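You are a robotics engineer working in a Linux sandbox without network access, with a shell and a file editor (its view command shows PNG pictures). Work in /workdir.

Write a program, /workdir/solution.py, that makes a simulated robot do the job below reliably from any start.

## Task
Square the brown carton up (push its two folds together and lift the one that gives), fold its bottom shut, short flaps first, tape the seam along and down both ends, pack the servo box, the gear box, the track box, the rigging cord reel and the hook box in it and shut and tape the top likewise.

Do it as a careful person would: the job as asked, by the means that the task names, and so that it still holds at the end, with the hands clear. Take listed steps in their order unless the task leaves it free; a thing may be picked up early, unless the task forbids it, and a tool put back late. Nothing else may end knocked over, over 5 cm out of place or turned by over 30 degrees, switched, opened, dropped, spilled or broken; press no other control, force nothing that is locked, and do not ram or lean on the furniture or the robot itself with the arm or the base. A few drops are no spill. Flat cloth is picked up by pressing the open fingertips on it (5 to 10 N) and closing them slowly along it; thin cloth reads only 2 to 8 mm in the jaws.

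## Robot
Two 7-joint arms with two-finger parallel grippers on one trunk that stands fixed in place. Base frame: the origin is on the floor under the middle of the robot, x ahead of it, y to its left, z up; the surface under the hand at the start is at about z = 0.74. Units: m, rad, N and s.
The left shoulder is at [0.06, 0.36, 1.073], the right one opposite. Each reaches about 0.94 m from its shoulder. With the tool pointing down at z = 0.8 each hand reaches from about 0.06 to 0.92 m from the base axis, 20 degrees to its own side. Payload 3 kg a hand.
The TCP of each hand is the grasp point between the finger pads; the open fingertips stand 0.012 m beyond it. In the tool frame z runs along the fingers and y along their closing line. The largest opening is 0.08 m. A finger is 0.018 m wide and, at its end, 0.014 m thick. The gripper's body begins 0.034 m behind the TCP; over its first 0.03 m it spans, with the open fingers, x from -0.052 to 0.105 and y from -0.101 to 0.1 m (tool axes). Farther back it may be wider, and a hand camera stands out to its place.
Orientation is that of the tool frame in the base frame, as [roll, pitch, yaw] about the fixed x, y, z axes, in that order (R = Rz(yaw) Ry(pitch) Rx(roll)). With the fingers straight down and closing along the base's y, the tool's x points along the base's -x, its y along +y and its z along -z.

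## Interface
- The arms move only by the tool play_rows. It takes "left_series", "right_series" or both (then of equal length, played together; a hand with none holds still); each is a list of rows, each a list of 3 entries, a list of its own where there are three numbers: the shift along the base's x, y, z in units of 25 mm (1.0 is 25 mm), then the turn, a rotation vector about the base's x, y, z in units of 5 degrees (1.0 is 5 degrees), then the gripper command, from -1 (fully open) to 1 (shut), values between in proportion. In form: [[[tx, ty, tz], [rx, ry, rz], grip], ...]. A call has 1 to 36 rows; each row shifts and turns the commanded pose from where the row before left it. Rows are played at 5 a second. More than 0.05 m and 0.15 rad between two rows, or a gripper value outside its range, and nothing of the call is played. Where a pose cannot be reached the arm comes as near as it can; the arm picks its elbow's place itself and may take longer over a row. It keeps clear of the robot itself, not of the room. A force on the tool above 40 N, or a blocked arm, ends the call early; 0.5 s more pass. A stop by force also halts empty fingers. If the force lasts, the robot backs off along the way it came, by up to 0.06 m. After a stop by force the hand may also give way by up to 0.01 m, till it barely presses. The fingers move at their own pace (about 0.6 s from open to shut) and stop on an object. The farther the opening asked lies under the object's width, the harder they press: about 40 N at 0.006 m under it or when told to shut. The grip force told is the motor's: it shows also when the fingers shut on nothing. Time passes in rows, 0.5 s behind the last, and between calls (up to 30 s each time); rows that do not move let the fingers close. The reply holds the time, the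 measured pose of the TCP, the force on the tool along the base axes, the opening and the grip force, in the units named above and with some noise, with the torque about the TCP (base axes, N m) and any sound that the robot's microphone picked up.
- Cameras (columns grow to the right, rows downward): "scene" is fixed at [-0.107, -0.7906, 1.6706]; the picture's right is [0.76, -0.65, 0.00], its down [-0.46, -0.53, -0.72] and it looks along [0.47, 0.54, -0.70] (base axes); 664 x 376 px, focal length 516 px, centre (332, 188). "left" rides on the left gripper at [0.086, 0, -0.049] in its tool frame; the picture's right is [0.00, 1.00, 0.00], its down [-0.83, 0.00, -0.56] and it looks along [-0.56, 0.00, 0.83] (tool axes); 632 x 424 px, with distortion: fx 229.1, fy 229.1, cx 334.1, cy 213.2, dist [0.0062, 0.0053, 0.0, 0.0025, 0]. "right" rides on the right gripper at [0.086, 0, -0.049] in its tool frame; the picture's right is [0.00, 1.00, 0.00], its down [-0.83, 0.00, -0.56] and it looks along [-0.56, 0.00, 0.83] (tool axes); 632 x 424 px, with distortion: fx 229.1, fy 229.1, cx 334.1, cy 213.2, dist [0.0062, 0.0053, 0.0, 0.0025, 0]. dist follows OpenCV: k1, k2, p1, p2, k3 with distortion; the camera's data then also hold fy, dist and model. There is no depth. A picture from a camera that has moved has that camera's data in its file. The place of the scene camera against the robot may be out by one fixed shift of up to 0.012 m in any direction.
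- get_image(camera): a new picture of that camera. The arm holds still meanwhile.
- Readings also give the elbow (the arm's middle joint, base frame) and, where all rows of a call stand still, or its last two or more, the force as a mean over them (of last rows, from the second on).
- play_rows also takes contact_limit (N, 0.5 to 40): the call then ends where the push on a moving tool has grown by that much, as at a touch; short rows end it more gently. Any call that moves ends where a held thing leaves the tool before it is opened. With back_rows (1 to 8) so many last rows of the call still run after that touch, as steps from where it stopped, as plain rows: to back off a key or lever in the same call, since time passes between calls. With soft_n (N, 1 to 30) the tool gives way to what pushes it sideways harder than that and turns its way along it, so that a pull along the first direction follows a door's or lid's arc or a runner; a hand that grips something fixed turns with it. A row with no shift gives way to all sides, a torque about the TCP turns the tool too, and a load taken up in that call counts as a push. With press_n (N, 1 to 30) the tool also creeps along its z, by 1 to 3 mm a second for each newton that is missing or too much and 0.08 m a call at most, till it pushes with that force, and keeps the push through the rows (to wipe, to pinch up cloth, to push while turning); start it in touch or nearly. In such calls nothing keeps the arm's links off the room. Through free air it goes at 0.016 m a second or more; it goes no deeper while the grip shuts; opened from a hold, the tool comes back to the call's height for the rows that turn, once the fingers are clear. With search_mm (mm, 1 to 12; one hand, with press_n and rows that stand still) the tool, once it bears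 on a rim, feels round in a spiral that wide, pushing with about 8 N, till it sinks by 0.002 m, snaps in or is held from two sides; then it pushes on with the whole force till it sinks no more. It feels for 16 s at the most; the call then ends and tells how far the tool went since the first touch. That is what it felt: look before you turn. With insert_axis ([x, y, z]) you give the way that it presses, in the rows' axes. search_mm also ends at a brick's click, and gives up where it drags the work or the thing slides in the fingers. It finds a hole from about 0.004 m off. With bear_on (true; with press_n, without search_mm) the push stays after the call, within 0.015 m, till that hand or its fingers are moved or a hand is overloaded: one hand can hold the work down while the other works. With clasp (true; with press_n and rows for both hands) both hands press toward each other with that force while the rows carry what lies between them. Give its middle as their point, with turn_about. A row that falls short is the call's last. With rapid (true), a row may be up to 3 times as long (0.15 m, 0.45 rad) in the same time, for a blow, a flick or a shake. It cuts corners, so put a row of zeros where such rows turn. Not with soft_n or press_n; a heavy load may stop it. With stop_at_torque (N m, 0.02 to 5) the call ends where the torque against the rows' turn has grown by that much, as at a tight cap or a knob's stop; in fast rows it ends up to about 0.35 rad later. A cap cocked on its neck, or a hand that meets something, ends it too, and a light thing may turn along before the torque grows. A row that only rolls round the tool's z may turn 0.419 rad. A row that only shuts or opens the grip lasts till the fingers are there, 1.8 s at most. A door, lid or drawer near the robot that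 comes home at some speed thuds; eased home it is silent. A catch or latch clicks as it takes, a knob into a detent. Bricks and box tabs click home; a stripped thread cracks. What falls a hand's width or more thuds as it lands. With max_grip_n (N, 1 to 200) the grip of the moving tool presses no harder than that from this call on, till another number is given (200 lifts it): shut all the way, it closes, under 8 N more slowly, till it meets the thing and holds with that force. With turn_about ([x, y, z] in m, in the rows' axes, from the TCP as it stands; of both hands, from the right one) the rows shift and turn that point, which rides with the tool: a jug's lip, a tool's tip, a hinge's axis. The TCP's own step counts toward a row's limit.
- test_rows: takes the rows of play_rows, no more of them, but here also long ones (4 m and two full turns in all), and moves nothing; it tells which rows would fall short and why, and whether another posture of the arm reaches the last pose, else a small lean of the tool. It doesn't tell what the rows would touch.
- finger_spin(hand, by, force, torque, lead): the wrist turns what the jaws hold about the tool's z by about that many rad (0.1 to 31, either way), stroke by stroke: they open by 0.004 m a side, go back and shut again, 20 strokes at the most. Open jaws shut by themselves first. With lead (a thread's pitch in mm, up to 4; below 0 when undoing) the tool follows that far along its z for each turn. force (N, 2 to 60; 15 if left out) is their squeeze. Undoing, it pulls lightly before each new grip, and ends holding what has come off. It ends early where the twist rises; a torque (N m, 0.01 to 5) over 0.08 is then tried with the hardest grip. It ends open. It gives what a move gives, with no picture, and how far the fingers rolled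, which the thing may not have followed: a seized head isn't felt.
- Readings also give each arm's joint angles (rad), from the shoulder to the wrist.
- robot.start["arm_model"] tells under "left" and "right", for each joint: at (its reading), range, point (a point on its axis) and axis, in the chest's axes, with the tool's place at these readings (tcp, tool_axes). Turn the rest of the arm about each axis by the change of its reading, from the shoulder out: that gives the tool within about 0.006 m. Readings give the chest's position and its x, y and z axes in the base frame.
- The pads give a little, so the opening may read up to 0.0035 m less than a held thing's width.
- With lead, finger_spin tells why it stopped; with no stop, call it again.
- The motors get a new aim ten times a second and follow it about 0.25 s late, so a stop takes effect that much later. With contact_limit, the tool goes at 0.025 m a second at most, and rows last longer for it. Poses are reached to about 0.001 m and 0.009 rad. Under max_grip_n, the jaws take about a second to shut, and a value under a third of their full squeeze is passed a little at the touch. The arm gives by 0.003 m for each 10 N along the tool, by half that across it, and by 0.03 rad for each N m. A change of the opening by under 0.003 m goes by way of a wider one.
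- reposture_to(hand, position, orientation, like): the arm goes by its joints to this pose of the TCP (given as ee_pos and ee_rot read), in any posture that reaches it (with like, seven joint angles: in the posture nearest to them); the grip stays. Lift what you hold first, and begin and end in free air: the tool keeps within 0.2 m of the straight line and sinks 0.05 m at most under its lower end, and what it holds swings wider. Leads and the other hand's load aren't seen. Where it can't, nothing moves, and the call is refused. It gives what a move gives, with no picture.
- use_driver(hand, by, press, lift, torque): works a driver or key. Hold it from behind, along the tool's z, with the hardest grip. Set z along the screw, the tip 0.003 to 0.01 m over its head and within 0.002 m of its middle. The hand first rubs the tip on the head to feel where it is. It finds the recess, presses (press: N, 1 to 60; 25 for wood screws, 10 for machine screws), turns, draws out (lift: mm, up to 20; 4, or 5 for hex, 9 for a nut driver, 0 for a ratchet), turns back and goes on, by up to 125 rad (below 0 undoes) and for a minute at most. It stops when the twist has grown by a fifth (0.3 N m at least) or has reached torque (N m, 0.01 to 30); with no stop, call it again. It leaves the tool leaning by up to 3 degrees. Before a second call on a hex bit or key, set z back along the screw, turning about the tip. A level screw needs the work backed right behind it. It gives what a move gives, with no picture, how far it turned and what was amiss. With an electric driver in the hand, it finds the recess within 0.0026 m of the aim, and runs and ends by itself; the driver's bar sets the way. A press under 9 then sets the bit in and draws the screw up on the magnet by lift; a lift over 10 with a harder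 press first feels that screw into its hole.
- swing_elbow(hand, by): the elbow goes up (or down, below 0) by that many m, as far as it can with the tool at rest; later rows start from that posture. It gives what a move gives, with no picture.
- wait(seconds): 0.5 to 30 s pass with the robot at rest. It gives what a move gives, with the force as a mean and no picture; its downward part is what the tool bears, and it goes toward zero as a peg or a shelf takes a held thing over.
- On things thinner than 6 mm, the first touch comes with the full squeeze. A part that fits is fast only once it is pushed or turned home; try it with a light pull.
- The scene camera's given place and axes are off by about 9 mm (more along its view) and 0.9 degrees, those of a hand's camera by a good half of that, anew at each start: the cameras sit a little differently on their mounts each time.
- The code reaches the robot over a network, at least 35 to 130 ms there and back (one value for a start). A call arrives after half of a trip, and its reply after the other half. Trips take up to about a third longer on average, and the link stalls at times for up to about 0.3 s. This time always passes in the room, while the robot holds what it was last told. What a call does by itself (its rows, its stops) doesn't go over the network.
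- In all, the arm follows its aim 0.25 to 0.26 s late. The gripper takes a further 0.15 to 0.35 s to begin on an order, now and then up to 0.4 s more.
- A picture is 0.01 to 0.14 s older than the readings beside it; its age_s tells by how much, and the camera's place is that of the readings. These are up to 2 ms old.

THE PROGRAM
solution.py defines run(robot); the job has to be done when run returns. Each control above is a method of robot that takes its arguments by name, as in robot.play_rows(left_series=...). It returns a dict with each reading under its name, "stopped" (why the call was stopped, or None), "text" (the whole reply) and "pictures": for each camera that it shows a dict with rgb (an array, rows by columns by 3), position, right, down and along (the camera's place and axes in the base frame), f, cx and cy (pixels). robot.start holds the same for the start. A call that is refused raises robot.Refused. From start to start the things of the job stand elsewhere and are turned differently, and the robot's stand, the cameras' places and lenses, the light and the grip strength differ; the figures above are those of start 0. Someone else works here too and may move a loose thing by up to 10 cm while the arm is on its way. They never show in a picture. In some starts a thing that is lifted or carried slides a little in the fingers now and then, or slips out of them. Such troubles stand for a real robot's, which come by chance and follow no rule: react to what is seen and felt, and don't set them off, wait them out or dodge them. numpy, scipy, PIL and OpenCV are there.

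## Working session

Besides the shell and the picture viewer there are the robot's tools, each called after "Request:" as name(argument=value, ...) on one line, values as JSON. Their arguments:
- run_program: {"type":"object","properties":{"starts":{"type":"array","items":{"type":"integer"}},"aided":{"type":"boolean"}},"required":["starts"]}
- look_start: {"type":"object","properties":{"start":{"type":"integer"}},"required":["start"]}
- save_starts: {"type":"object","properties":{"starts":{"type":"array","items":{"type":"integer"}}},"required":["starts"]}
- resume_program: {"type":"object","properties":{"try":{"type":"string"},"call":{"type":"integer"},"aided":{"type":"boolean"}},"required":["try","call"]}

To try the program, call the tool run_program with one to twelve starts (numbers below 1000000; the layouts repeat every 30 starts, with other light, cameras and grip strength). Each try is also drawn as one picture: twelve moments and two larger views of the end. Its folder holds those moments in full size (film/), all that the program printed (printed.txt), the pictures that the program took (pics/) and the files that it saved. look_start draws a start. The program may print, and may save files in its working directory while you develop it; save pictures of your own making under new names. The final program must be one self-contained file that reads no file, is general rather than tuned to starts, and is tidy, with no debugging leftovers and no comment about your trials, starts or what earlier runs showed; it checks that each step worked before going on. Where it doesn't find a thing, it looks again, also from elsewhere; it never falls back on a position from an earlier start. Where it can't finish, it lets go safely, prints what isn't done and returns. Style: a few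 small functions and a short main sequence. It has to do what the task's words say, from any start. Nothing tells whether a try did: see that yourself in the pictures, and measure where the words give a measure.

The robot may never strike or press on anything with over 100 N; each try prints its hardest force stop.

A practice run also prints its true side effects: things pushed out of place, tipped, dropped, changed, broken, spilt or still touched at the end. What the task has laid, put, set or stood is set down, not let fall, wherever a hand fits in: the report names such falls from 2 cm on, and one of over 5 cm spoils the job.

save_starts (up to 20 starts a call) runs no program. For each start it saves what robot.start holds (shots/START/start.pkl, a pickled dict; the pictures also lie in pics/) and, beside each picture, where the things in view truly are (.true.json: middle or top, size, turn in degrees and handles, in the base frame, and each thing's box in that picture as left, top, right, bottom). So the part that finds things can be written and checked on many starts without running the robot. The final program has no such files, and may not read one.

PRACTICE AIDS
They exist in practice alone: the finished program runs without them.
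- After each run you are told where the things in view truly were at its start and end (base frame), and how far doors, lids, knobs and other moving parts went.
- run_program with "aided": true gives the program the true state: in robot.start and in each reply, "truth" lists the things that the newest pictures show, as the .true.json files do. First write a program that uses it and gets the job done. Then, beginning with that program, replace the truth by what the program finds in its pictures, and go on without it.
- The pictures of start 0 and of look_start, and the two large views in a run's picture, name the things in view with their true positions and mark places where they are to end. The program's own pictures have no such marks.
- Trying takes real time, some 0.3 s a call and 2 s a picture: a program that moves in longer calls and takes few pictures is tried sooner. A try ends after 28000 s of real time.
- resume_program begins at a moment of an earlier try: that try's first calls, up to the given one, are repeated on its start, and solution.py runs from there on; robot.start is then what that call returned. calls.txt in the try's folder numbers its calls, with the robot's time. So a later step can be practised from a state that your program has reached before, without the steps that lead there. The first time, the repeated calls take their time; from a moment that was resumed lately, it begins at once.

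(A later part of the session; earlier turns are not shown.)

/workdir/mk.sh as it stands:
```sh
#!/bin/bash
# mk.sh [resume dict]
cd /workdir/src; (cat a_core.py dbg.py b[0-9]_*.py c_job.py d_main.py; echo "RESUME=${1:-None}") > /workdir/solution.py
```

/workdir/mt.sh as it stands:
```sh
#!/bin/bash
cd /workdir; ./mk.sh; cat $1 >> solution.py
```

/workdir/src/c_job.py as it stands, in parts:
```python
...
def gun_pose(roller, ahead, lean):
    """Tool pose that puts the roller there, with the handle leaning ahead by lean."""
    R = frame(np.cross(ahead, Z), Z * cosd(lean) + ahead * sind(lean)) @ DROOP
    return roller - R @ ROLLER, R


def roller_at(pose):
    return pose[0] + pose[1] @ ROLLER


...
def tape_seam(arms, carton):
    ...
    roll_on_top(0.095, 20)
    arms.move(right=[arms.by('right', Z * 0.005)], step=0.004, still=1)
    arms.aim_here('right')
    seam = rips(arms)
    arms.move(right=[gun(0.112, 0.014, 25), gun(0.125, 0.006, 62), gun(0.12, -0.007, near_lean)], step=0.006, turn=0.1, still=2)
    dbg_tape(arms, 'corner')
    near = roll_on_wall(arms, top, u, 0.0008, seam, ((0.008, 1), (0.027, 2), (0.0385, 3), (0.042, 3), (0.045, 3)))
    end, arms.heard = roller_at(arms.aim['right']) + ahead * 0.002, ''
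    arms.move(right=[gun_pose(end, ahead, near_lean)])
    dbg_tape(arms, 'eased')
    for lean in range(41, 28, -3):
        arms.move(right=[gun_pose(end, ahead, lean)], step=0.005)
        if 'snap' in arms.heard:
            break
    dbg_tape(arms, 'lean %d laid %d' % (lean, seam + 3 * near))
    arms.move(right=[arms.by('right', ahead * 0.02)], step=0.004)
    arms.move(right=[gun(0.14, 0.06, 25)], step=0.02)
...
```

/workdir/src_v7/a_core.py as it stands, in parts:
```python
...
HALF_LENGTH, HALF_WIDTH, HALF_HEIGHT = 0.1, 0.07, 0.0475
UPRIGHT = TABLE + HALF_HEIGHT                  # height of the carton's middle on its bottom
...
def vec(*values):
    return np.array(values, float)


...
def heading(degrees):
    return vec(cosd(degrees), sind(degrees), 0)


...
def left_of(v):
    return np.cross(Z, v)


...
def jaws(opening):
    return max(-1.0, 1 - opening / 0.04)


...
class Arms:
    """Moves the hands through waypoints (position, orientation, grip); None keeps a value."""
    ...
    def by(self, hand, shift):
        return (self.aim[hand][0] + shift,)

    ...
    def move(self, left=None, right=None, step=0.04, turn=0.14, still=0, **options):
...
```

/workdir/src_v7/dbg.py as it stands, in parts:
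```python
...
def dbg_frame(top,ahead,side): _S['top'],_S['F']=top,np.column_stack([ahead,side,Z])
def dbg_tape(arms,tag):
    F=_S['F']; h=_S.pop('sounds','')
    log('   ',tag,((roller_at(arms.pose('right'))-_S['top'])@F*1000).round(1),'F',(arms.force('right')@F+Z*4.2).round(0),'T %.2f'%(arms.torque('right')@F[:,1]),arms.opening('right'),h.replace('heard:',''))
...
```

View /workdir/v/a.png

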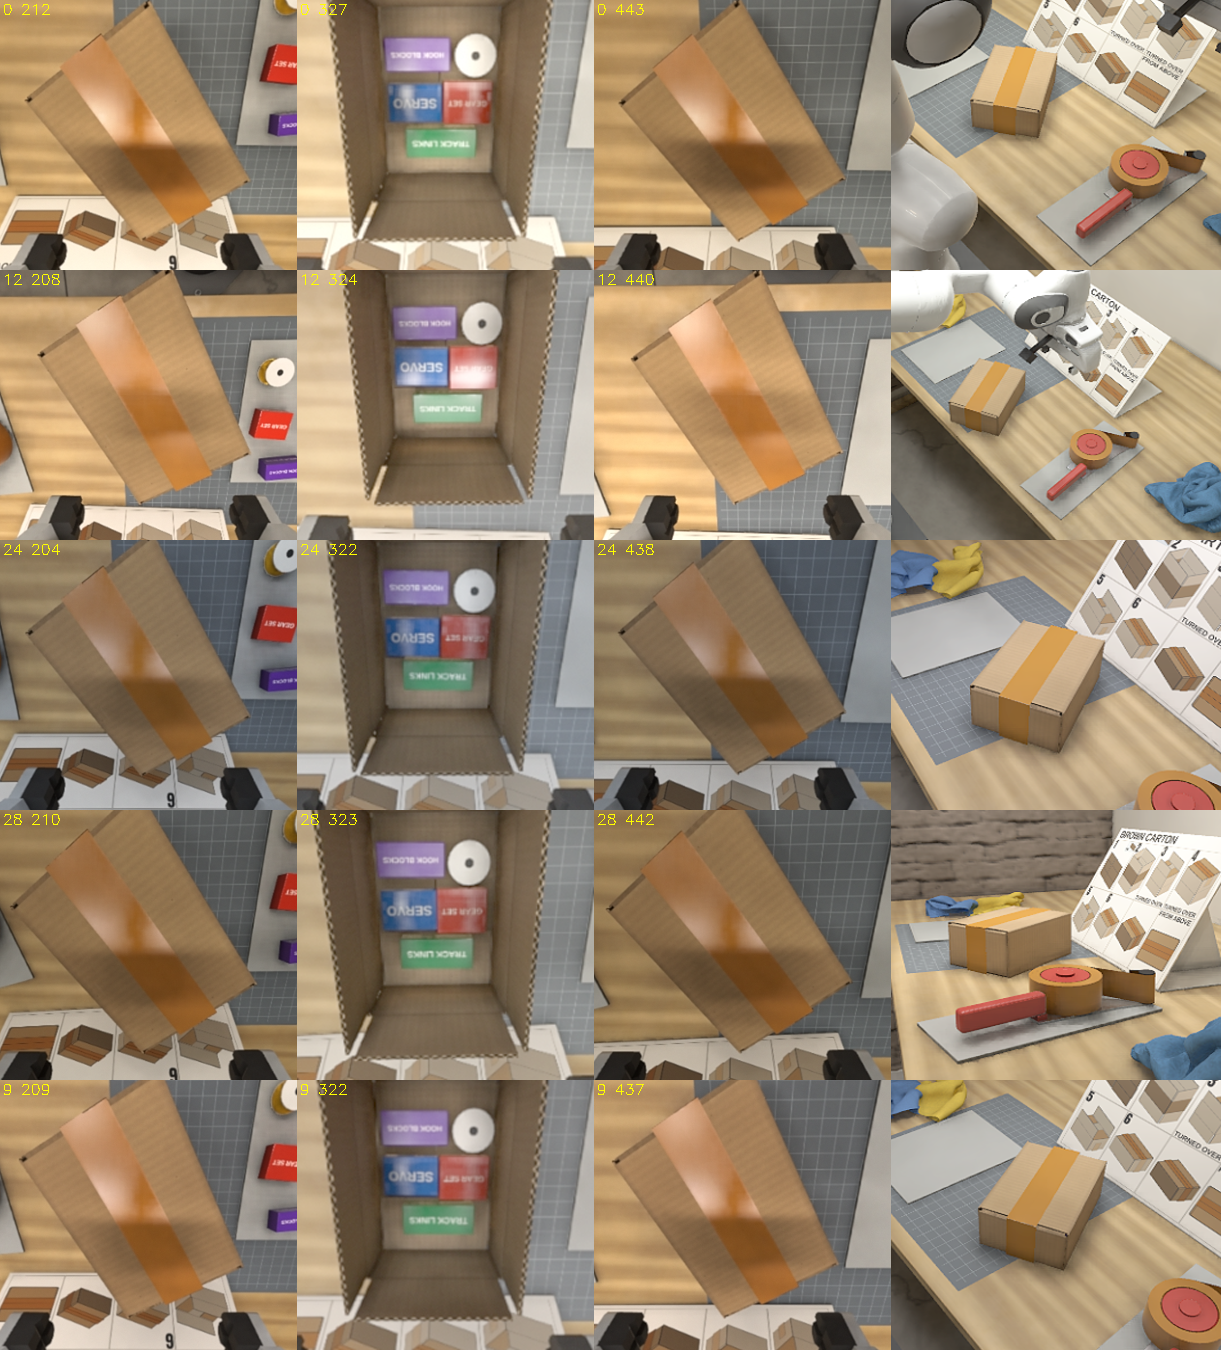

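```bash
cd /workdir && awk '$0 ~ /88[0-9]\.|89[0-9]\./' runs/076_start0/calls.txt | cut -c1-160 | head -20; grep -a "LOOK.*roof" runs/076_start0/log.txt | cut -c1-120
```

```text
370 880.8 s play_rows
371 881.9 s play_rows
372 882.9 s play_rows
373 883.8 s play_rows
374 886.0 s play_rows
375 887.7 s play_rows
376 888.4 s play_rows
377 893.2 s play_rows
378 894.7 s play_rows
379 896.7 s play_rows
380 898.0 s play_rows
381 899.8 s play_rows
LOOK16 t=268 r roof 0.509 -0.125 34 err -0.5 -0.0 -0.4 | roof 1.78, half 0.97 bB=47 fB=45 lB=87 rB=87
LOOK19 t=296 l roof 0.508 -0.126 34 err -1.2 -0.4 -0.0 | roof 1.73 bB=47 fB=45 lB=87 rB=87
LOOK20 t=406 r taped 0.509 -0.126 34 err -1.3 1.3 0.3 | taped 1.73 0.57, roof 1.37 
LOOK45 t=788 r roof 0.486 -0.125 35 err -0.9 0.5 0.1 | roof 1.73, half 0.96 bT=46 fT=45 lT=86 rT=86
LOOK48 t=815 l roof 0.486 -0.126 35 err -1.3 -0.1 0.1 | roof 1.79 bT=46 fT=45 lT=86 rT=86
LOOK49 t=922 r taped 0.486 -0.125 35 err -1.3 0.4 0.1 | taped 1.81 0.86, roof 1.22 
```

```bash
cd /workdir && cat > t_cut.py <<'EOF'
def run(robot):
    arms=Arms(robot); arms.grip['right']=1; arms.grip['left']=jaws(0.06)
    c,u=vec(0.486,-0.126,UPRIGHT),heading(35)
    top, ahead, side = c + Z * HALF_HEIGHT, -u, left_of(u)
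    dbg_frame(top, ahead, side)
    end=roller_at(arms.aim['right']); dbg_tape(arms,'start')
    for lean in range(69,28,-4):
        arms.move(right=[gun_pose(end, ahead, lean)], step=0.005); dbg_tape(arms,'lean %d'%lean)
        if 'snap' in arms.heard: break
    arms.move(right=[arms.by('right', ahead * 0.02)], step=0.004); dbg_tape(arms,'off')
    arms.move(right=[gun_pose(top+ahead*.14+Z*.06,ahead,25)], step=0.02); dbg_tape(arms,'up')
EOF
./mt.sh t_cut.py
```

```text
(no output)
```

Request:
resume_program(try="076_start0", call=376, aided=true)

```text
start 0: the program ran to its end; ended at 904 s after 12 calls; force stops 0; side effects: kit carton front top is still touched; parcel gun is still touched; picture: runs/077_start0/film.png
truly, at the start (base frame, m): brown carton middle [0.423, -0.085, 0.742], turned -81.0 degrees; servo box middle [0.422, 0.191, 0.759], turned -87.0 degrees; brown carton inside top [0.384, -0.091, 0.813], turned -81.0 degrees; gear box middle [0.421, 0.091, 0.758], turned -96.0 degrees; track box middle [0.332, 0.184, 0.76], turned -94.0 degrees; rigging cord reel middle [0.331, 0.082, 0.76], turned 89.0 degrees; hook box middle [0.508, 0.124, 0.761], turned -85.0 degrees; blue bench towel middle [0.445, 0.39, 0.756]; goods board middle [0.417, 0.141, 0.743], turned -91.0 degrees; yellow duster middle [0.585, 0.358, 0.756]; brown carton back wall middle [0.446, -0.223, 0.751], turned to 178.0 degrees (shut 90.0, open 0.0); brown carton back top flap middle [0.526, -0.21, 0.751], turned to 0.0 degrees (shut 90.0, open 0.0); brown carton back bottom flap middle [0.365, -0.236, 0.751], turned to 0.0 degrees (shut 90.0, open 0.0); brown carton front top flap middle [0.504, -0.072, 0.742], turned to 0.0 degrees (shut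 90.0, open 0.0); leaflet middle [0.75, -0.175, 0.873], turned -90.0 degrees; brown carton left top flap middle [0.495, -0.043, 0.748], turned to 0.0 degrees (shut 90.0, open 0.0)
truly, at the end (base frame, m): brown carton middle [0.446, -0.067, 0.787], turned 35.0 degrees; servo box middle [0.508, -0.146, 0.756], turned -55.0 degrees; brown carton inside top [0.487, -0.125, 0.748], turned 35.0 degrees; gear box middle [0.473, -0.096, 0.755], turned -55.0 degrees; track box middle [0.529, -0.094, 0.761], turned -55.0 degrees; rigging cord reel middle [0.426, -0.121, 0.761], turned 124.0 degrees; hook box middle [0.461, -0.173, 0.762], turned -55.0 degrees; brown carton front top flap middle [0.467, -0.096, 0.833], turned to 90.3 degrees (shut 90.0, open 0.0); red tape gun middle [0.36, -0.213, 1.039], turned 31.0 degrees; brown carton back top flap middle [0.508, -0.155, 0.833], turned to 89.8 degrees (shut 90.0, open 0.0); brown carton front bottom flap middle [0.467, -0.096, 0.742], turned to 90.0 degrees (shut 90.0, open 0.0); brown carton left top flap middle [0.433, -0.164, 0.829], turned to 90.0 degrees (shut 90.0, open 0.0); brown carton back wall middle [0.529, -0.184, 0.787], turned to 90.2 degrees (shut 90.0, open 0.0); brown carton left bottom flap middle [0.433, -0.164, 0.745], turned to 89.7 degrees (shut 90.0, open 0.0); brown carton left wall middle [0.404, -0.184, 0.787], turned to 89.8 degrees (shut 90.0, open 0.0); goods board middle [0.417, 0.141, 0.743], turned -91.0 degrees
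truly, parts that move: brown carton back wall turns from 90 (shut) to 0 (open) degrees: 178 at the start, 45 to 178 on the way, 90.2 at the end; brown carton back top flap turns from 90 (shut) to 0 (open) degrees: 0 at the start, -0.6 to 90.1 on the way, 89.8 at the end; brown carton back bottom flap turns from 90 (shut) to 0 (open) degrees: 0 at the start, 0 to 90 on the way, 90 at the end; brown carton front top flap turns from 90 (shut) to 0 (open) degrees: 0 at the start, -0.5 to 90.3 on the way, 90.3 at the end; brown carton left top flap turns from 90 (shut) to 0 (open) degrees: 0 at the start, 0 to 134.5 on the way, 90 at the end; brown carton left wall turns from 90 (shut) to 0 (open) degrees: 2 at the start, 2 to 135 on the way, 89.8 at the end; brown carton left bottom flap turns from 90 (shut) to 0 (open) degrees: 0 at the start, 0 to 134.1 on the way, 89.7 at the end; brown carton front bottom flap turns from 90 (shut) to 0 (open) degrees: 0 at the start, 0 to 90.3 on the way, 90 at the end
```

```bash
cd /workdir && cat runs/077_start0/log.txt | cut -c1-150
```

```text
    start [116.1  -0.3 -36.9] F [ 0. -0.  0.] T 0.26 0.0226 
    lean 69 [116.1  -1.  -36.4] F [-0. -0. -0.] T 0.28 0.0226 
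    lean 65 [117.   -1.  -36.6] F [-1. -1. -0.] T 0.32 0.0226 
    lean 61 [115.1  -1.  -34.8] F [-0.  0. -0.] T 0.27 0.0226 
    lean 57 [115.4  -1.4 -35.6] F [-0.  0.  0.] T 0.31 0.0226 
    lean 53 [115.4  -1.1 -36.3] F [0. 0. 0.] T 0.28 0.0226 
    lean 49 [115.3   0.2 -35.8] F [ 1.  0. -0.] T 0.27 0.0226 
    lean 45 [115.9  -0.7 -35.6] F [-1.  0.  0.] T 0.27 0.0226 
    lean 41 [115.5  -0.2 -35.8] F [ 1. -0.  0.] T 0.25 0.0225 
    lean 37 [115.8  -1.  -36.4] F [ 0. -1.  1.] T 0.24 0.0225 
  TXT t=900 ['heard: snap']
    lean 33 [116.   -0.2 -36.6] F [ 1.  0. -1.] T 0.31 0.0225  snap
    off [135.2  -1.5 -37. ] F [ 0. -0.  0.] T 0.19 0.0225 
    up [138.8  -0.   60.5] F [ 0. -0. -0.] T 0.19 0.0222 
```

```bash
cd /workdir && sed -i 's/arms.move(right=\[gun_pose(end, ahead, near_lean)\])/arms.move(right=[gun_pose(end, ahead, 62)], turn=0.07)/' src/c_job.py && diff src_v7/c_job.py src/c_job.py; cat > t_weak.py <<'EOF'

_sq=Arms.squeeze
def _weak(self,hand,grip,force=200): _sq(self,hand,grip,min(force,CAP))
Arms.squeeze=_weak
_run=run
def run(robot):
    global CAP
    CAP=(20.3,24,26.5)[int(abs(robot.start['left_ee_pos'][0])*1e3)%3]; print('CAP',CAP); _run(robot)
EOF
./mt.sh t_weak.py
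```

```text
280c280
<             arms.move(right=[arms.by('right', inward * max(5 - force, 1) * give)], step=0.003, still=1)
---
>             arms.move(right=[arms.by('right', inward * max(5 - force, 1) * give)], step=0.004, still=1)
286c286,289
<     """One strip up the far end, along the seam and down the near end, while the left hand holds the carton."""
---
>     """One strip up the far end, along the seam and down the near end, while the left hand holds the carton.
> 
>     On the ends the handle pries weak jaws apart; leaning it more gives the roller its force with less twist.
>     """
288a292,293
>     far_lean, near_lean, give = (np.interp(arms.now['right_finger_force'], (22, 30), weak_and_strong)
>                                  for weak_and_strong in ((13, 5), (73, 62), (0.0027, 0.0013)))
309c314
<     arms.move(right=[gun(-0.128, 0.05, 5), gun(-0.128, -0.044, 5), gun(-0.12, -0.044, 5)], step=0.025, still=2)
---
>     arms.move(right=[gun(-0.128, 0.05, 5), gun(-0.128, -0.044, 5), gun(-0.12, -0.044, far_lean)], step=0.025, still=2)
311c316
<     far = roll_on_wall(arms, top, ahead, 0.0013, 0, ((0.044, 1), (0.0405, 1), (0.037, 1), (0.028, 2), (0.01, 3)))
---
>     far = roll_on_wall(arms, top, ahead, give, 0, ((0.044, 1), (0.0405, 1), (0.037, 1), (0.028, 2), (0.01, 3)))
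328c333
<     arms.move(right=[gun(0.112, 0.014, 25), gun(0.125, 0.006, 62), gun(0.12, -0.007, 62)], step=0.006, turn=0.1, still=2)
---
>     arms.move(right=[gun(0.112, 0.014, 25), gun(0.125, 0.006, 62), gun(0.12, -0.007, near_lean)], step=0.006, turn=0.1, still=2)
332c337
<     arms.move(right=[gun_pose(end, ahead, 62)])
---
>     arms.move(right=[gun_pose(end, ahead, 62)], turn=0.07)
```

Request:
run_program(starts=[26,20,22,14], aided=true)

```text
start 26: the program ran to its end; ended at 946 s after 400 calls; force stops 0; side effects: none; picture: runs/078_start26/film.png
truly, at the start (base frame, m): brown carton middle [0.517, -0.042, 0.742], turned -75.0 degrees; servo box middle [0.483, 0.248, 0.76], turned -86.0 degrees; brown carton inside top [0.479, -0.052, 0.813], turned -75.0 degrees; gear box middle [0.483, 0.148, 0.758], turned -95.0 degrees; track box middle [0.393, 0.239, 0.761], turned -93.0 degrees; rigging cord reel middle [0.393, 0.137, 0.76], turned 90.0 degrees; hook box middle [0.57, 0.183, 0.761], turned -84.0 degrees; brown carton back wall middle [0.554, -0.177, 0.751], turned to 178.0 degrees (shut 90.0, open 0.0); brown carton back top flap middle [0.632, -0.156, 0.751], turned to 0.0 degrees (shut 90.0, open 0.0); brown carton back bottom flap middle [0.475, -0.198, 0.751], turned to 0.0 degrees (shut 90.0, open 0.0); brown carton right wall middle [0.561, -0.206, 0.744], turned to 2.0 degrees (shut 90.0, open 0.0); brown carton left wall middle [0.509, -0.013, 0.748], turned to 2.0 degrees (shut 90.0, open 0.0); brown carton front top flap middle [0.595, -0.021, 0.742], turned to 0.0 degrees (shut 90.0, open 0.0); brown carton front bottom flap middle [0.438, -0.063, 0.742], turned to 0.0 degrees (shut 90.0, open 0.0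); brown carton right top flap middle [0.636, -0.186, 0.744], turned to -0.0 degrees (shut 90.0, open 0.0); goods board middle [0.478, 0.198, 0.743], turned -90.0 degrees
truly, at the end (base frame, m): brown carton middle [0.487, -0.019, 0.787], turned 37.0 degrees; servo box middle [0.55, -0.099, 0.756], turned -53.0 degrees; brown carton inside top [0.53, -0.077, 0.748], turned 37.0 degrees; gear box middle [0.514, -0.05, 0.755], turned -53.0 degrees; track box middle [0.569, -0.045, 0.761], turned -53.0 degrees; red tape gun middle [0.513, -0.382, 0.775], turned -7.0 degrees; brown carton right top flap middle [0.583, -0.037, 0.829], turned to 90.0 degrees (shut 90.0, open 0.0); brown carton front top flap middle [0.508, -0.048, 0.833], turned to 90.3 degrees (shut 90.0, open 0.0); goods board middle [0.478, 0.198, 0.744], turned -90.0 degrees; tape gun board middle [0.506, -0.382, 0.743], turned -98.0 degrees; brown carton right wall middle [0.612, -0.015, 0.787], turned to 89.8 degrees (shut 90.0, open 0.0); blue club t-shirt middle [0.655, -0.665, 0.771]; brown carton back top flap middle [0.552, -0.105, 0.833], turned to 89.9 degrees (shut 90.0, open 0.0); yellow duster middle [0.635, 0.408, 0.756]; brown carton left top flap middle [0.477, -0.116, 0.829], turned to 90.0 degrees (shut 90.0, open 0.0); blue bench towel middle [0.495, 0.44, 0.756]
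truly, parts that move: brown carton back wall turns from 90 (shut) to 0 (open) degrees: 178 at the start, 45 to 178 on the way, 90.2 at the end; brown carton back top flap turns from 90 (shut) to 0 (open) degrees: 0 at the start, -1 to 90.1 on the way, 89.9 at the end; brown carton back bottom flap turns from 90 (shut) to 0 (open) degrees: 0 at the start, 0 to 90.2 on the way, 90 at the end; brown carton right wall turns from 90 (shut) to 0 (open) degrees: 2 at the start, 2 to 135 on the way, 89.8 at the end; brown carton left wall turns from 90 (shut) to 0 (open) degrees: 2 at the start, 2 to 135 on the way, 89.8 at the end; brown carton front top flap turns from 90 (shut) to 0 (open) degrees: 0 at the start, -0.2 to 90.3 on the way, 90.3 at the end; brown carton front bottom flap turns from 90 (shut) to 0 (open) degrees: 0 at the start, 0 to 90.4 on the way, 90 at the end; brown carton right top flap turns from 90 (shut) to 0 (open) degrees: -0 at the start, -0 to 132.6 on the way, 90 at the end
CAP 24
Mishap: the hook box has been moved
The carton is packed and taped.

start 20: the program ran to its end; ended at 947 s after 413 calls; force stops 0; side effects: none; picture: runs/078_start20/film.png
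truly, at the start (base frame, m): brown carton middle [0.61, -0.191, 0.742], turned -88.0 degrees; servo box middle [0.602, 0.088, 0.759], turned -83.0 degrees; brown carton inside top [0.57, -0.192, 0.813], turned -88.0 degrees; gear box middle [0.607, -0.012, 0.758], turned -92.0 degrees; track box middle [0.513, 0.075, 0.76], turned -90.0 degrees; rigging cord reel middle [0.518, -0.026, 0.76], turned 93.0 degrees; hook box middle [0.692, 0.028, 0.761], turned -81.0 degrees; brown carton back bottom flap middle [0.532, -0.333, 0.751], turned to 0.0 degrees (shut 90.0, open 0.0); brown carton right bottom flap middle [0.537, -0.363, 0.744], turned to -0.0 degrees (shut 90.0, open 0.0); brown carton back wall middle [0.613, -0.331, 0.751], turned to 178.0 degrees (shut 90.0, open 0.0); brown carton right wall middle [0.614, -0.361, 0.744], turned to 2.0 degrees (shut 90.0, open 0.0); brown carton front bottom flap middle [0.528, -0.193, 0.742], turned to 0.0 degrees (shut 90.0, open 0.0); brown carton left bottom flap middle [0.531, -0.163, 0.748], turned to 0.0 degrees (shut 90.0, open 0.0); brown carton back top flap middle [0.695, -0.328, 0.751], turned to 0.0 degrees (shut 90.0, open 0.0); brown carton right top flap middle [0.691, -0.359, 0.744], turned to -0.0 degrees (shut 90.0, open 0.0); brown carton left wall middle [0.609, -0.161, 0.748], turned to 2.0 degrees (shut 90.0, open 0.0)
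truly, at the end (base frame, m): brown carton middle [0.516, -0.164, 0.787], turned 29.0 degrees; servo box middle [0.566, -0.251, 0.756], turned -60.0 degrees; track box middle [0.593, -0.199, 0.761], turned -61.0 degrees; brown carton back top flap middle [0.57, -0.258, 0.833], turned to 89.8 degrees (shut 90.0, open 0.0); brown carton left top flap middle [0.494, -0.259, 0.829], turned to 90.0 degrees (shut 90.0, open 0.0); brown carton back wall middle [0.587, -0.289, 0.787], turned to 90.1 degrees (shut 90.0, open 0.0); red tape gun middle [0.611, -0.565, 0.775], turned -15.0 degrees; blue bench towel middle [0.595, 0.29, 0.756]; brown carton front top flap middle [0.534, -0.195, 0.833], turned to 90.3 degrees (shut 90.0, open 0.0); brown carton right top flap middle [0.609, -0.194, 0.829], turned to 90.0 degrees (shut 90.0, open 0.0); brown carton left wall middle [0.463, -0.276, 0.787], turned to 89.9 degrees (shut 90.0, open 0.0); tape gun board middle [0.608, -0.565, 0.743], turned -106.0 degrees; yellow duster middle [0.735, 0.259, 0.756]; goods board middle [0.6, 0.038, 0.743], turned -87.0 degrees; brown carton back bottom flap middle [0.57, -0.258, 0.742], turned to 90.0 degrees (shut 90.0, open 0.0); brown carton right wall middle [0.641, -0.176, 0.787], turned to 89.9 degrees (shut 90.0, open 0.0)
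truly, parts that move: brown carton back bottom flap turns from 90 (shut) to 0 (open) degrees: 0 at the start, -0.3 to 90 on the way, 90 at the end; brown carton right bottom flap turns from 90 (shut) to 0 (open) degrees: -0 at the start, -0 to 134 on the way, 89.7 at the end; brown carton back wall turns from 90 (shut) to 0 (open) degrees: 178 at the start, 45 to 178 on the way, 90.1 at the end; brown carton right wall turns from 90 (shut) to 0 (open) degrees: 2 at the start, 2 to 135 on the way, 89.9 at the end; brown carton front bottom flap turns from 90 (shut) to 0 (open) degrees: 0 at the start, 0 to 90.3 on the way, 90 at the end; brown carton left bottom flap turns from 90 (shut) to 0 (open) degrees: 0 at the start, 0 to 134.2 on the way, 89.7 at the end; brown carton back top flap turns from 90 (shut) to 0 (open) degrees: 0 at the start, -0.8 to 90.1 on the way, 89.8 at the end; brown carton right top flap turns from 90 (shut) to 0 (open) degrees: -0 at the start, -0 to 127.7 on the way, 90 at the end
CAP 26.5
Mishap: the servo box has been moved
The carton is packed and taped.

start 22: the program ran to its end; ended at 916 s after 379 calls; force stops 0; side effects: none; picture: runs/078_start22/film.png
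truly, at the start (base frame, m): brown carton middle [0.585, -0.138, 0.742], turned -68.0 degrees; servo box middle [0.605, 0.145, 0.759], turned -86.0 degrees; brown carton inside top [0.548, -0.153, 0.813], turned -68.0 degrees; gear box middle [0.605, 0.045, 0.758], turned -95.0 degrees; track box middle [0.515, 0.137, 0.76], turned -93.0 degrees; rigging cord reel middle [0.515, 0.035, 0.76], turned 90.0 degrees; hook box middle [0.692, 0.08, 0.761], turned -84.0 degrees; brown carton back bottom flap middle [0.562, -0.299, 0.751], turned to 0.0 degrees (shut 90.0, open 0.0); blue bench towel middle [0.595, 0.34, 0.756]; brown carton back wall middle [0.637, -0.268, 0.751], turned to 178.0 degrees (shut 90.0, open 0.0); brown carton right bottom flap middle [0.577, -0.325, 0.744], turned to -0.0 degrees (shut 90.0, open 0.0); brown carton front bottom flap middle [0.509, -0.169, 0.742], turned to 0.0 degrees (shut 90.0, open 0.0); yellow duster middle [0.735, 0.309, 0.756]; brown carton left bottom flap middle [0.502, -0.139, 0.748], turned to 0.0 degrees (shut 90.0, open 0.0); brown carton right wall middle [0.648, -0.296, 0.744], turned to 2.0 degrees (shut 90.0, open 0.0); brown carton left wall middle [0.574, -0.111, 0.748], turned to 2.0 degrees (shut 90.0, open 0.0)
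truly, at the end (base frame, m): brown carton middle [0.5, -0.121, 0.787], turned 32.0 degrees; servo box middle [0.558, -0.204, 0.756], turned -58.0 degrees; track box middle [0.58, -0.151, 0.761], turned -58.0 degrees; red tape gun middle [0.601, -0.527, 0.775], turned 2.0 degrees; brown carton back top flap middle [0.558, -0.212, 0.833], turned to 89.9 degrees (shut 90.0, open 0.0); brown carton left top flap middle [0.482, -0.217, 0.829], turned to 90.0 degrees (shut 90.0, open 0.0); tape gun board middle [0.6, -0.528, 0.743], turned -89.0 degrees; blue bench towel middle [0.595, 0.34, 0.756]; goods board middle [0.6, 0.095, 0.743], turned -90.0 degrees; brown carton back wall middle [0.577, -0.243, 0.787], turned to 90.2 degrees (shut 90.0, open 0.0); brown carton left wall middle [0.452, -0.237, 0.787], turned to 89.8 degrees (shut 90.0, open 0.0); yellow duster middle [0.735, 0.309, 0.756]; brown carton front top flap middle [0.519, -0.151, 0.833], turned to 90.3 degrees (shut 90.0, open 0.0); brown carton right top flap middle [0.594, -0.147, 0.829], turned to 90.0 degrees (shut 90.0, open 0.0); brown carton back bottom flap middle [0.558, -0.212, 0.742], turned to 90.0 degrees (shut 90.0, open 0.0)
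truly, parts that move: brown carton back bottom flap turns from 90 (shut) to 0 (open) degrees: 0 at the start, -0.1 to 90 on the way, 90 at the end; brown carton back wall turns from 90 (shut) to 0 (open) degrees: 178 at the start, 45 to 178 on the way, 90.2 at the end; brown carton right bottom flap turns from 90 (shut) to 0 (open) degrees: -0 at the start, -0 to 134.2 on the way, 89.7 at the end; brown carton front bottom flap turns from 90 (shut) to 0 (open) degrees: 0 at the start, 0 to 90.3 on the way, 90 at the end; brown carton left bottom flap turns from 90 (shut) to 0 (open) degrees: 0 at the start, 0 to 134.3 on the way, 89.7 at the end; brown carton right wall turns from 90 (shut) to 0 (open) degrees: 2 at the start, 2 to 135 on the way, 89.8 at the end; brown carton left wall turns from 90 (shut) to 0 (open) degrees: 2 at the start, 2 to 135 on the way, 89.8 at the end; brown carton left top flap turns from 90 (shut) to 0 (open) degrees: 0 at the start, -1 to 134.5 on the way, 90 at the end
CAP 26.5
The carton is packed and taped.

start 14: the program ran to its end; ended at 922 s after 393 calls; force stops 0; side effects: none; picture: runs/078_start14/film.png
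truly, at the start (base frame, m): brown carton middle [0.56, -0.19, 0.742], turned -74.0 degrees; servo box middle [0.549, 0.09, 0.759], turned -83.0 degrees; brown carton inside top [0.522, -0.201, 0.813], turned -74.0 degrees; gear box middle [0.554, -0.01, 0.758], turned -92.0 degrees; track box middle [0.46, 0.078, 0.76], turned -90.0 degrees; rigging cord reel middle [0.464, -0.024, 0.76], turned 93.0 degrees; hook box middle [0.639, 0.029, 0.761], turned -81.0 degrees; brown carton back bottom flap middle [0.521, -0.347, 0.751], turned to 0.0 degrees (shut 90.0, open 0.0); brown carton back wall middle [0.599, -0.324, 0.751], turned to 178.0 degrees (shut 90.0, open 0.0); brown carton front bottom flap middle [0.482, -0.212, 0.742], turned to 0.0 degrees (shut 90.0, open 0.0); brown carton left bottom flap middle [0.477, -0.182, 0.748], turned to 0.0 degrees (shut 90.0, open 0.0); brown carton left wall middle [0.552, -0.161, 0.748], turned to 2.0 degrees (shut 90.0, open 0.0); brown carton back top flap middle [0.677, -0.302, 0.751], turned to 0.0 degrees (shut 90.0, open 0.0); brown carton front top flap middle [0.638, -0.167, 0.742], turned to 0.0 degrees (shut 90.0, open 0.0); brown carton left top flap middle [0.626, -0.139, 0.748], turned to 0.0 degrees (shut 90.0, open 0.0); red tape gun middle [0.569, -0.548, 0.775], turned 0.0 degrees
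truly, at the end (base frame, m): brown carton middle [0.493, -0.161, 0.787], turned 29.0 degrees; servo box middle [0.544, -0.246, 0.756], turned -61.0 degrees; track box middle [0.57, -0.197, 0.761], turned -61.0 degrees; brown carton back top flap middle [0.546, -0.255, 0.833], turned to 89.7 degrees (shut 90.0, open 0.0); red tape gun middle [0.573, -0.546, 0.775], turned 1.0 degrees; brown carton left top flap middle [0.471, -0.256, 0.829], turned to 90.0 degrees (shut 90.0, open 0.0); brown carton back wall middle [0.564, -0.287, 0.787], turned to 90.2 degrees (shut 90.0, open 0.0); blue bench towel middle [0.545, 0.29, 0.756]; yellow duster middle [0.685, 0.259, 0.756]; brown carton right top flap middle [0.586, -0.192, 0.829], turned to 90.0 degrees (shut 90.0, open 0.0); tape gun board middle [0.568, -0.548, 0.743], turned -90.0 degrees; brown carton front top flap middle [0.511, -0.192, 0.833], turned to 90.3 degrees (shut 90.0, open 0.0); brown carton left wall middle [0.44, -0.273, 0.787], turned to 89.8 degrees (shut 90.0, open 0.0); goods board middle [0.547, 0.04, 0.743], turned -87.0 degrees; brown carton back bottom flap middle [0.546, -0.255, 0.742], turned to 90.0 degrees (shut 90.0, open 0.0); brown carton right wall middle [0.618, -0.174, 0.787], turned to 89.8 degrees (shut 90.0, open 0.0)
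truly, parts that move: brown carton back bottom flap turns from 90 (shut) to 0 (open) degrees: 0 at the start, 0 to 90 on the way, 90 at the end; brown carton back wall turns from 90 (shut) to 0 (open) degrees: 178 at the start, 45 to 178 on the way, 90.2 at the end; brown carton front bottom flap turns from 90 (shut) to 0 (open) degrees: 0 at the start, 0 to 90.3 on the way, 90 at the end; brown carton left bottom flap turns from 90 (shut) to 0 (open) degrees: 0 at the start, 0 to 134 on the way, 89.7 at the end; brown carton left wall turns from 90 (shut) to 0 (open) degrees: 2 at the start, 2 to 135 on the way, 89.8 at the end; brown carton back top flap turns from 90 (shut) to 0 (open) degrees: 0 at the start, -0.7 to 90 on the way, 89.7 at the end; brown carton front top flap turns from 90 (shut) to 0 (open) degrees: 0 at the start, -0.2 to 90.3 on the way, 90.3 at the end; brown carton left top flap turns from 90 (shut) to 0 (open) degrees: 0 at the start, -3.6 to 134.1 on the way, 90 at the end
CAP 24
Mishap: stopped in row 10 (left hand): the force on the tool changed by as much as was asked; the commanded pose now lies on the row's line, as far along as the tool got
The carton is packed and taped.
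```

```bash
cd /workdir; for d in runs/078_*; do echo $d; cat $d/printed.txt; grep -a "laid\|TXT\|ELBOW" $d/log.txt | grep -v "heard: snap'\]\|thud" | cut -c1-150; grep -a "bear" $d/log.txt | awk '{printf "%s ",$2} END{print ""}'; done
```

```text
runs/078_start14
CAP 24
Mishap: stopped in row 10 (left hand): the force on the tool changed by as much as was asked; the commanded pose now lies on the row's line, as far along as the tool got
The carton is packed and taped.
    lean 35 laid 18 [114.2   0.9 -36.5] F [ 1. -0.  1.] T 0.39 0.0223  snap
  TXT t=442 ["stopped in row 10 (left hand): the force on the tool changed by as much as was asked; the commanded pose now lies on the row's line, as 
    lean 38 laid 18 [115.4   0.  -36.2] F [1. 0. 1.] T 0.36 0.022  snap
4.4 2.1 4.0 4.8 4.4 2.3 5.0 
runs/078_start20
CAP 26.5
Mishap: the servo box has been moved
The carton is packed and taped.
    lean 38 laid 18 [116.   -0.4 -36.3] F [ 2. -1.  0.] T 0.50 0.0218  snap
  TXT t=472 ["stopped in row 14 (left hand): the force on the tool changed by as much as was asked; the commanded pose now lies on the row's line, as 
  TXT t=486 ["stopped in row 13 (left hand): the force on the tool changed by as much as was asked; the commanded pose now lies on the row's line, as 
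    lean 41 laid 18 [115.    0.2 -36.3] F [-0.  0.  1.] T 0.22 0.022  snap
3.4 4.5 0.3 4.4 3.3 4.9 0.9 5.0 
runs/078_start22
CAP 26.5
The carton is packed and taped.
    lean 41 laid 18 [113.7   2.5 -36. ] F [ 2. -1.  0.] T 0.46 0.0218  snap
    lean 41 laid 18 [116.1  -0.3 -36.1] F [2. 0. 1.] T 0.39 0.0222  rip, snap
3.1 4.6 1.5 3.8 3.7 4.9 5.3 4.5 
runs/078_start26
CAP 24
Mishap: the hook box has been moved
The carton is packed and taped.
    lean 35 laid 18 [117.1   0.5 -36.4] F [2. 0. 1.] T 0.41 0.022  snap
    lean 38 laid 18 [114.8   0.4 -35.3] F [ 1.  0. -0.] T 0.42 0.022  rip snap
4.1 4.1 4.9 2.6 4.6 
```

```bash
cd /workdir && python3 fin.py && cp solution.py final_v3.py && diff final_v2.py final_v3.py; grep -a -B5 -A5 "TXT t=442" runs/078_start14/log.txt | cut -c1-170
```

```text
unused top: set()
unused methods Trouble []
unused methods Arms []
unused methods Eyes []
unused methods Job []
unused in square_up {'goal'}
unused in fold_short_flaps {'goal'}
unused in fold_long_flaps {'goal'}
unused in use_gun {'goal'}
undefined: set()
1070 lines; longest 132
804c804
<             arms.move(right=[arms.by('right', inward * max(5 - force, 1) * give)], step=0.003, still=1)
---
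>             arms.move(right=[arms.by('right', inward * max(5 - force, 1) * give)], step=0.004, still=1)
809c809,812
<     """One strip up the far end, along the seam and down the near end, while the left hand holds the carton."""
---
>     """One strip up the far end, along the seam and down the near end, while the left hand holds the carton.
> 
>     On the ends the handle pries weak jaws apart; leaning it more gives the roller its force with less twist.
>     """
811a815,816
>     far_lean, near_lean, give = (np.interp(arms.now['right_finger_force'], (22, 30), weak_and_strong)
>                                  for weak_and_strong in ((13, 5), (73, 62), (0.0027, 0.0013)))
829c834
<     arms.move(right=[gun(-0.128, 0.05, 5), gun(-0.128, -0.044, 5), gun(-0.12, -0.044, 5)], step=0.025, still=2)
---
>     arms.move(right=[gun(-0.128, 0.05, 5), gun(-0.128, -0.044, 5), gun(-0.12, -0.044, far_lean)], step=0.025, still=2)
831c836
<     far = roll_on_wall(arms, top, ahead, 0.0013, 0, ((0.044, 1), (0.0405, 1), (0.037, 1), (0.028, 2), (0.01, 3)))
---
>     far = roll_on_wall(arms, top, ahead, give, 0, ((0.044, 1), (0.0405, 1), (0.037, 1), (0.028, 2), (0.01, 3)))
846c851
<     arms.move(right=[gun(0.112, 0.014, 25), gun(0.125, 0.006, 62), gun(0.12, -0.007, 62)], step=0.006, turn=0.1, still=2)
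---
>     arms.move(right=[gun(0.112, 0.014, 25), gun(0.125, 0.006, 62), gun(0.12, -0.007, near_lean)], step=0.006, turn=0.1, still=2)
849c854
<     arms.move(right=[gun_pose(end, ahead, 62)])
---
>     arms.move(right=[gun_pose(end, ahead, 62)], turn=0.07)
[carry 16 -0.0026 9.8] t=429 [0.517, -0.159, 0.912] 169.0 90 89.7 L [ 2. 10.  0.] R [ -1. -10.  -1.]
[carry 20 -0.0027 10.4] t=431 [0.517, -0.159, 0.91] -10.0 90 89.7 L [ 2. 10. -1.] R [ -2. -10.  -0.]
[carry 24 -0.0026 9.8] t=433 [0.516, -0.158, 0.909] -10.0 90 89.7 L [ 1. 10. -2.] R [ -1. -10.   0.]
[carry 28 -0.0027 9.0] t=435 [0.512, -0.158, 0.897] -8.0 89 89.7 L [ 0.  9. -1.] R [-1. -9.  0.]
[carry 32 -0.0029 12.2] t=437 [0.504, -0.157, 0.875] -3.0 89 89.7 L [-1. 12. -1.] R [  1. -12.  -0.]
  TXT t=442 ["stopped in row 10 (left hand): the force on the tool changed by as much as was asked; the commanded pose now lies on the row's line, as far along as the too
[MISHAP stopped in row 10 (left hand): the force on the tool changed by as much as was asked; the commanded pose now lies on the row's line, as far along as the tool got]
  posture t=450 [ 0.12 -0.08  0.18] [ 0.15 -0.13 -0.31]
  posture t=451 [ 0.12 -0.08  0.18] [ 0.15 -0.13 -0.31]
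LOOK21 t=454 r open 0.501 -0.226 -0 err 0.2 2.7 -0.3 | taped 1.85 0.00, open 1.86 
LOOK22 t=460 l servo box 0.550 0.091 97 err 0.8 -0.6 0.1 |  
```

Request:
run_program(starts=[300,303,306,309,312,314,317,320,322,324,326,328])

```text
start 300: the program ran to its end; ended at 911 s after 385 calls; force stops 0; side effects: none; picture: runs/079_start300/film.png
truly, at the start (base frame, m): servo box middle [0.422, 0.191, 0.759], turned -87.0 degrees; brown carton inside top [0.384, -0.091, 0.813], turned -81.0 degrees; gear box middle [0.421, 0.091, 0.758], turned -96.0 degrees; track box middle [0.332, 0.184, 0.76], turned -94.0 degrees; rigging cord reel middle [0.33, 0.082, 0.76], turned 89.0 degrees; hook box middle [0.508, 0.125, 0.761], turned -85.0 degrees; brown carton back top flap middle [0.526, -0.21, 0.751], turned to 0.0 degrees (shut 90.0, open 0.0); brown carton back wall middle [0.446, -0.223, 0.751], turned to 178.0 degrees (shut 90.0, open 0.0); brown carton right wall middle [0.451, -0.253, 0.744], turned to 2.0 degrees (shut 90.0, open 0.0); yellow duster middle [0.585, 0.359, 0.756]; leaflet middle [0.75, -0.175, 0.873], turned -90.0 degrees; brown carton back bottom flap middle [0.365, -0.236, 0.751], turned to 0.0 degrees (shut 90.0, open 0.0); brown carton right bottom flap middle [0.374, -0.265, 0.744], turned to -0.0 degrees (shut 90.0, open 0.0); brown carton front top flap middle [0.504, -0.072, 0.742], turned to 0.0 degrees (shut 90.0, open 0.0); brown carton left top flap middle [0.495, -0.043, 0.748], turned to 0.0 degrees (shut 90.0, open 0.0); brown carton left wall middle [0.419, -0.055, 0.748], turned to 2.0 degrees (shut 90.0, open 0.0)
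truly, at the end (base frame, m): brown carton middle [0.448, -0.067, 0.787], turned 35.0 degrees; servo box middle [0.509, -0.148, 0.756], turned -55.0 degrees; brown carton inside top [0.489, -0.126, 0.748], turned 35.0 degrees; gear box middle [0.475, -0.097, 0.755], turned -55.0 degrees; track box middle [0.532, -0.091, 0.761], turned -55.0 degrees; red tape gun middle [0.47, -0.46, 0.775], turned 0.0 degrees; tape gun board middle [0.465, -0.465, 0.743], turned -91.0 degrees; yellow duster middle [0.585, 0.359, 0.756]; brown carton right top flap middle [0.543, -0.088, 0.829], turned to 89.9 degrees (shut 90.0, open 0.0); goods board middle [0.416, 0.141, 0.743], turned -91.0 degrees; brown carton back top flap middle [0.51, -0.156, 0.833], turned to 89.7 degrees (shut 90.0, open 0.0); brown carton front top flap middle [0.468, -0.096, 0.833], turned to 90.2 degrees (shut 90.0, open 0.0); brown carton back wall middle [0.53, -0.185, 0.787], turned to 90.1 degrees (shut 90.0, open 0.0); brown carton right wall middle [0.573, -0.068, 0.787], turned to 89.9 degrees (shut 90.0, open 0.0); brown carton left top flap middle [0.435, -0.164, 0.829], turned to 89.9 degrees (shut 90.0, open 0.0); blue bench towel middle [0.445, 0.39, 0.756]
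truly, parts that move: brown carton back top flap turns from 90 (shut) to 0 (open) degrees: 0 at the start, -0.5 to 89.9 on the way, 89.7 at the end; brown carton back wall turns from 90 (shut) to 0 (open) degrees: 178 at the start, 45 to 178 on the way, 90.1 at the end; brown carton right wall turns from 90 (shut) to 0 (open) degrees: 2 at the start, 2 to 135 on the way, 89.9 at the end; brown carton back bottom flap turns from 90 (shut) to 0 (open) degrees: 0 at the start, -0.1 to 90 on the way, 90 at the end; brown carton right bottom flap turns from 90 (shut) to 0 (open) degrees: -0 at the start, -0 to 134.5 on the way, 89.7 at the end; brown carton front top flap turns from 90 (shut) to 0 (open) degrees: 0 at the start, -0.1 to 90.2 on the way, 90.2 at the end; brown carton left top flap turns from 90 (shut) to 0 (open) degrees: 0 at the start, -1.4 to 134.1 on the way, 89.9 at the end; brown carton left wall turns from 90 (shut) to 0 (open) degrees: 2 at the start, 2 to 135 on the way, 89.9 at the end
The carton is packed and taped.

start 303: the program ran to its end; ended at 964 s after 403 calls; force stops 0; side effects: none; picture: runs/079_start303/film.png
truly, at the start (base frame, m): brown carton middle [0.478, -0.088, 0.742], turned -89.0 degrees; servo box middle [0.428, 0.194, 0.759], turned -87.0 degrees; brown carton inside top [0.438, -0.088, 0.813], turned -89.0 degrees; gear box middle [0.427, 0.094, 0.758], turned -96.0 degrees; track box middle [0.338, 0.187, 0.76], turned -94.0 degrees; rigging cord reel middle [0.337, 0.085, 0.76], turned 89.0 degrees; hook box middle [0.514, 0.128, 0.761], turned -85.0 degrees; leaflet middle [0.75, -0.175, 0.873], turned -90.0 degrees; brown carton back top flap middle [0.56, -0.227, 0.751],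 turned to 0.0 degrees (shut 90.0, open 0.0); brown carton right top flap middle [0.557, -0.257, 0.744], turned to -0.0 degrees (shut 90.0, open 0.0); blue bench towel middle [0.445, 0.39, 0.756]; brown carton front top flap middle [0.559, -0.087, 0.742], turned to 0.0 degrees (shut 90.0, open 0.0); yellow duster middle [0.585, 0.358, 0.756]; brown carton left top flap middle [0.555, -0.057, 0.748], turned to 0.0 degrees (shut 90.0, open 0.0); brown carton back wall middle [0.479, -0.228, 0.751], turned to 178.0 degrees (shut 90.0, open 0.0); goods board middle [0.422, 0.144, 0.743], turned -91.0 degrees
truly, at the end (base frame, m): brown carton middle [0.447, -0.069, 0.787], turned 35.0 degrees; servo box middle [0.508, -0.148, 0.756], turned -56.0 degrees; brown carton inside top [0.488, -0.127, 0.748], turned 35.0 degrees; gear box middle [0.474, -0.098, 0.755], turned -55.0 degrees; track box middle [0.531, -0.095, 0.761], turned -55.0 degrees; red tape gun middle [0.488, -0.468, 0.775], turned 0.0 degrees; tape gun board middle [0.483, -0.473, 0.743], turned -91.0 degrees; yellow duster middle [0.585, 0.358, 0.756]; goods board middle [0.422, 0.144, 0.743], turned -91.0 degrees; brown carton right top flap middle [0.543, -0.089, 0.829], turned to 90.0 degrees (shut 90.0, open 0.0); brown carton back top flap middle [0.509, -0.157, 0.833], turned to 89.9 degrees (shut 90.0, open 0.0); brown carton front top flap middle [0.468, -0.098, 0.833], turned to 90.3 degrees (shut 90.0, open 0.0); brown carton right wall middle [0.572, -0.069, 0.787], turned to 89.9 degrees (shut 90.0, open 0.0); brown carton back wall middle [0.53, -0.186, 0.787], turned to 90.1 degrees (shut 90.0, open 0.0); blue bench towel middle [0.445, 0.39, 0.756]; brown carton left top flap middle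 [0.434, -0.165, 0.829], turned to 90.0 degrees (shut 90.0, open 0.0)
truly, parts that move: brown carton back top flap turns from 90 (shut) to 0 (open) degrees: 0 at the start, -0.5 to 90.1 on the way, 89.9 at the end; brown carton right top flap turns from 90 (shut) to 0 (open) degrees: -0 at the start, -1.3 to 134 on the way, 90 at the end; brown carton front top flap turns from 90 (shut) to 0 (open) degrees: 0 at the start, 0 to 90.3 on the way, 90.3 at the end; brown carton left top flap turns from 90 (shut) to 0 (open) degrees: 0 at the start, -1.4 to 134.2 on the way, 90 at the end; brown carton back wall turns from 90 (shut) to 0 (open) degrees: 178 at the start, 45 to 178 on the way, 90.1 at the end; brown carton right wall turns from 90 (shut) to 0 (open) degrees: 2 at the start, 2 to 135 on the way, 89.9 at the end; brown carton left wall turns from 90 (shut) to 0 (open) degrees: 2 at the start, 2 to 135 on the way, 89.9 at the end; brown carton left bottom flap turns from 90 (shut) to 0 (open) degrees: 0 at the start, 0 to 134.2 on the way, 89.7 at the end
Mishap: stopped in row 7 (left hand): the held thing left the tool; the commanded pose is now the measured one
The carton is packed and taped.

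start 306: the program ran to its end; ended at 905 s after 387 calls; force stops 0; side effects: none; picture: runs/079_start306/film.png
truly, at the start (base frame, m): brown carton middle [0.483, -0.19, 0.742], turned -94.0 degrees; servo box middle [0.497, 0.086, 0.759], turned -88.0 degrees; brown carton inside top [0.443, -0.187, 0.813], turned -94.0 degrees; gear box middle [0.493, -0.014, 0.758], turned -97.0 degrees; track box middle [0.406, 0.081, 0.76], turned -95.0 degrees; rigging cord reel middle [0.403, -0.021, 0.76], turned 88.0 degrees; hook box middle [0.581, 0.018, 0.761], turned -86.0 degrees; goods board middle [0.49, 0.036, 0.743], turned -92.0 degrees; brown carton back wall middle [0.473, -0.33, 0.751], turned to 178.0 degrees (shut 90.0, open 0.0); brown carton back bottom flap middle [0.392, -0.324, 0.751], turned to 0.0 degrees (shut 90.0, open 0.0); brown carton right wall middle [0.471, -0.36, 0.744], turned to 2.0 degrees (shut 90.0, open 0.0); brown carton back top flap middle [0.554, -0.336, 0.751], turned to 0.0 degrees (shut 90.0, open 0.0); brown carton right bottom flap middle [0.393, -0.354, 0.744], turned to -0.0 degrees (shut 90.0, open 0.0); brown carton right top flap middle [0.548, -0.365, 0.744], turned to -0.0 degrees (shut 90.0, open 0.0); brown carton left wall middle [0.485, -0.16, 0.748], turned to 2.0 degrees (shut 90.0, open 0.0); brown carton front bottom flap middle [0.402, -0.184, 0.742], turned to 0.0 degrees (shut 90.0, open 0.0)
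truly, at the end (base frame, m): brown carton middle [0.496, -0.173, 0.787], turned 30.0 degrees; servo box middle [0.549, -0.258, 0.757], turned -60.0 degrees; track box middle [0.574, -0.209, 0.761], turned -61.0 degrees; brown carton back top flap middle [0.55, -0.266, 0.833], turned to 89.7 degrees (shut 90.0, open 0.0); brown carton left top flap middle [0.475, -0.268, 0.829], turned to 89.8 degrees (shut 90.0, open 0.0); red tape gun middle [0.498, -0.539, 0.775], turned 9.0 degrees; brown carton back wall middle [0.568, -0.297, 0.787], turned to 90.1 degrees (shut 90.0, open 0.0); yellow duster middle [0.635, 0.259, 0.756]; brown carton front top flap middle [0.514, -0.204, 0.833], turned to 90.1 degrees (shut 90.0, open 0.0); brown carton right top flap middle [0.589, -0.202, 0.829], turned to 89.8 degrees (shut 90.0, open 0.0); blue bench towel middle [0.495, 0.29, 0.756]; brown carton left wall middle [0.444, -0.286, 0.787], turned to 89.9 degrees (shut 90.0, open 0.0); tape gun board middle [0.497, -0.54, 0.743], turned -83.0 degrees; leaflet middle [0.797, -0.278, 0.873], turned -86.0 degrees; goods board middle [0.49, 0.036, 0.743], turned -92.0 degrees; brown carton back bottom flap middle [0.55, -0.266, 0.742], turned to 90.0 degrees (shut 90.0, open 0.0)
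truly, parts that move: brown carton back wall turns from 90 (shut) to 0 (open) degrees: 178 at the start, 45 to 178 on the way, 90.1 at the end; brown carton back bottom flap turns from 90 (shut) to 0 (open) degrees: 0 at the start, -0.1 to 90 on the way, 90 at the end; brown carton right wall turns from 90 (shut) to 0 (open) degrees: 2 at the start, 2 to 135 on the way, 89.9 at the end; brown carton back top flap turns from 90 (shut) to 0 (open) degrees: 0 at the start, -1.4 to 89.9 on the way, 89.7 at the end; brown carton right bottom flap turns from 90 (shut) to 0 (open) degrees: -0 at the start, -0 to 134.4 on the way, 89.7 at the end; brown carton right top flap turns from 90 (shut) to 0 (open) degrees: -0 at the start, -0 to 132.4 on the way, 89.8 at the end; brown carton left wall turns from 90 (shut) to 0 (open) degrees: 2 at the start, 2 to 135 on the way, 89.9 at the end; brown carton front bottom flap turns from 90 (shut) to 0 (open) degrees: 0 at the start, 0 to 90.3 on the way, 90 at the end
Mishap: stopped in row 10 (left hand): the force on the tool changed by as much as was asked; the commanded pose now lies on the row's line, as far along as the tool got
The carton is packed and taped.

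start 309: the program ran to its end; ended at 917 s after 381 calls; force stops 0; side effects: none; picture: runs/079_start309/film.png
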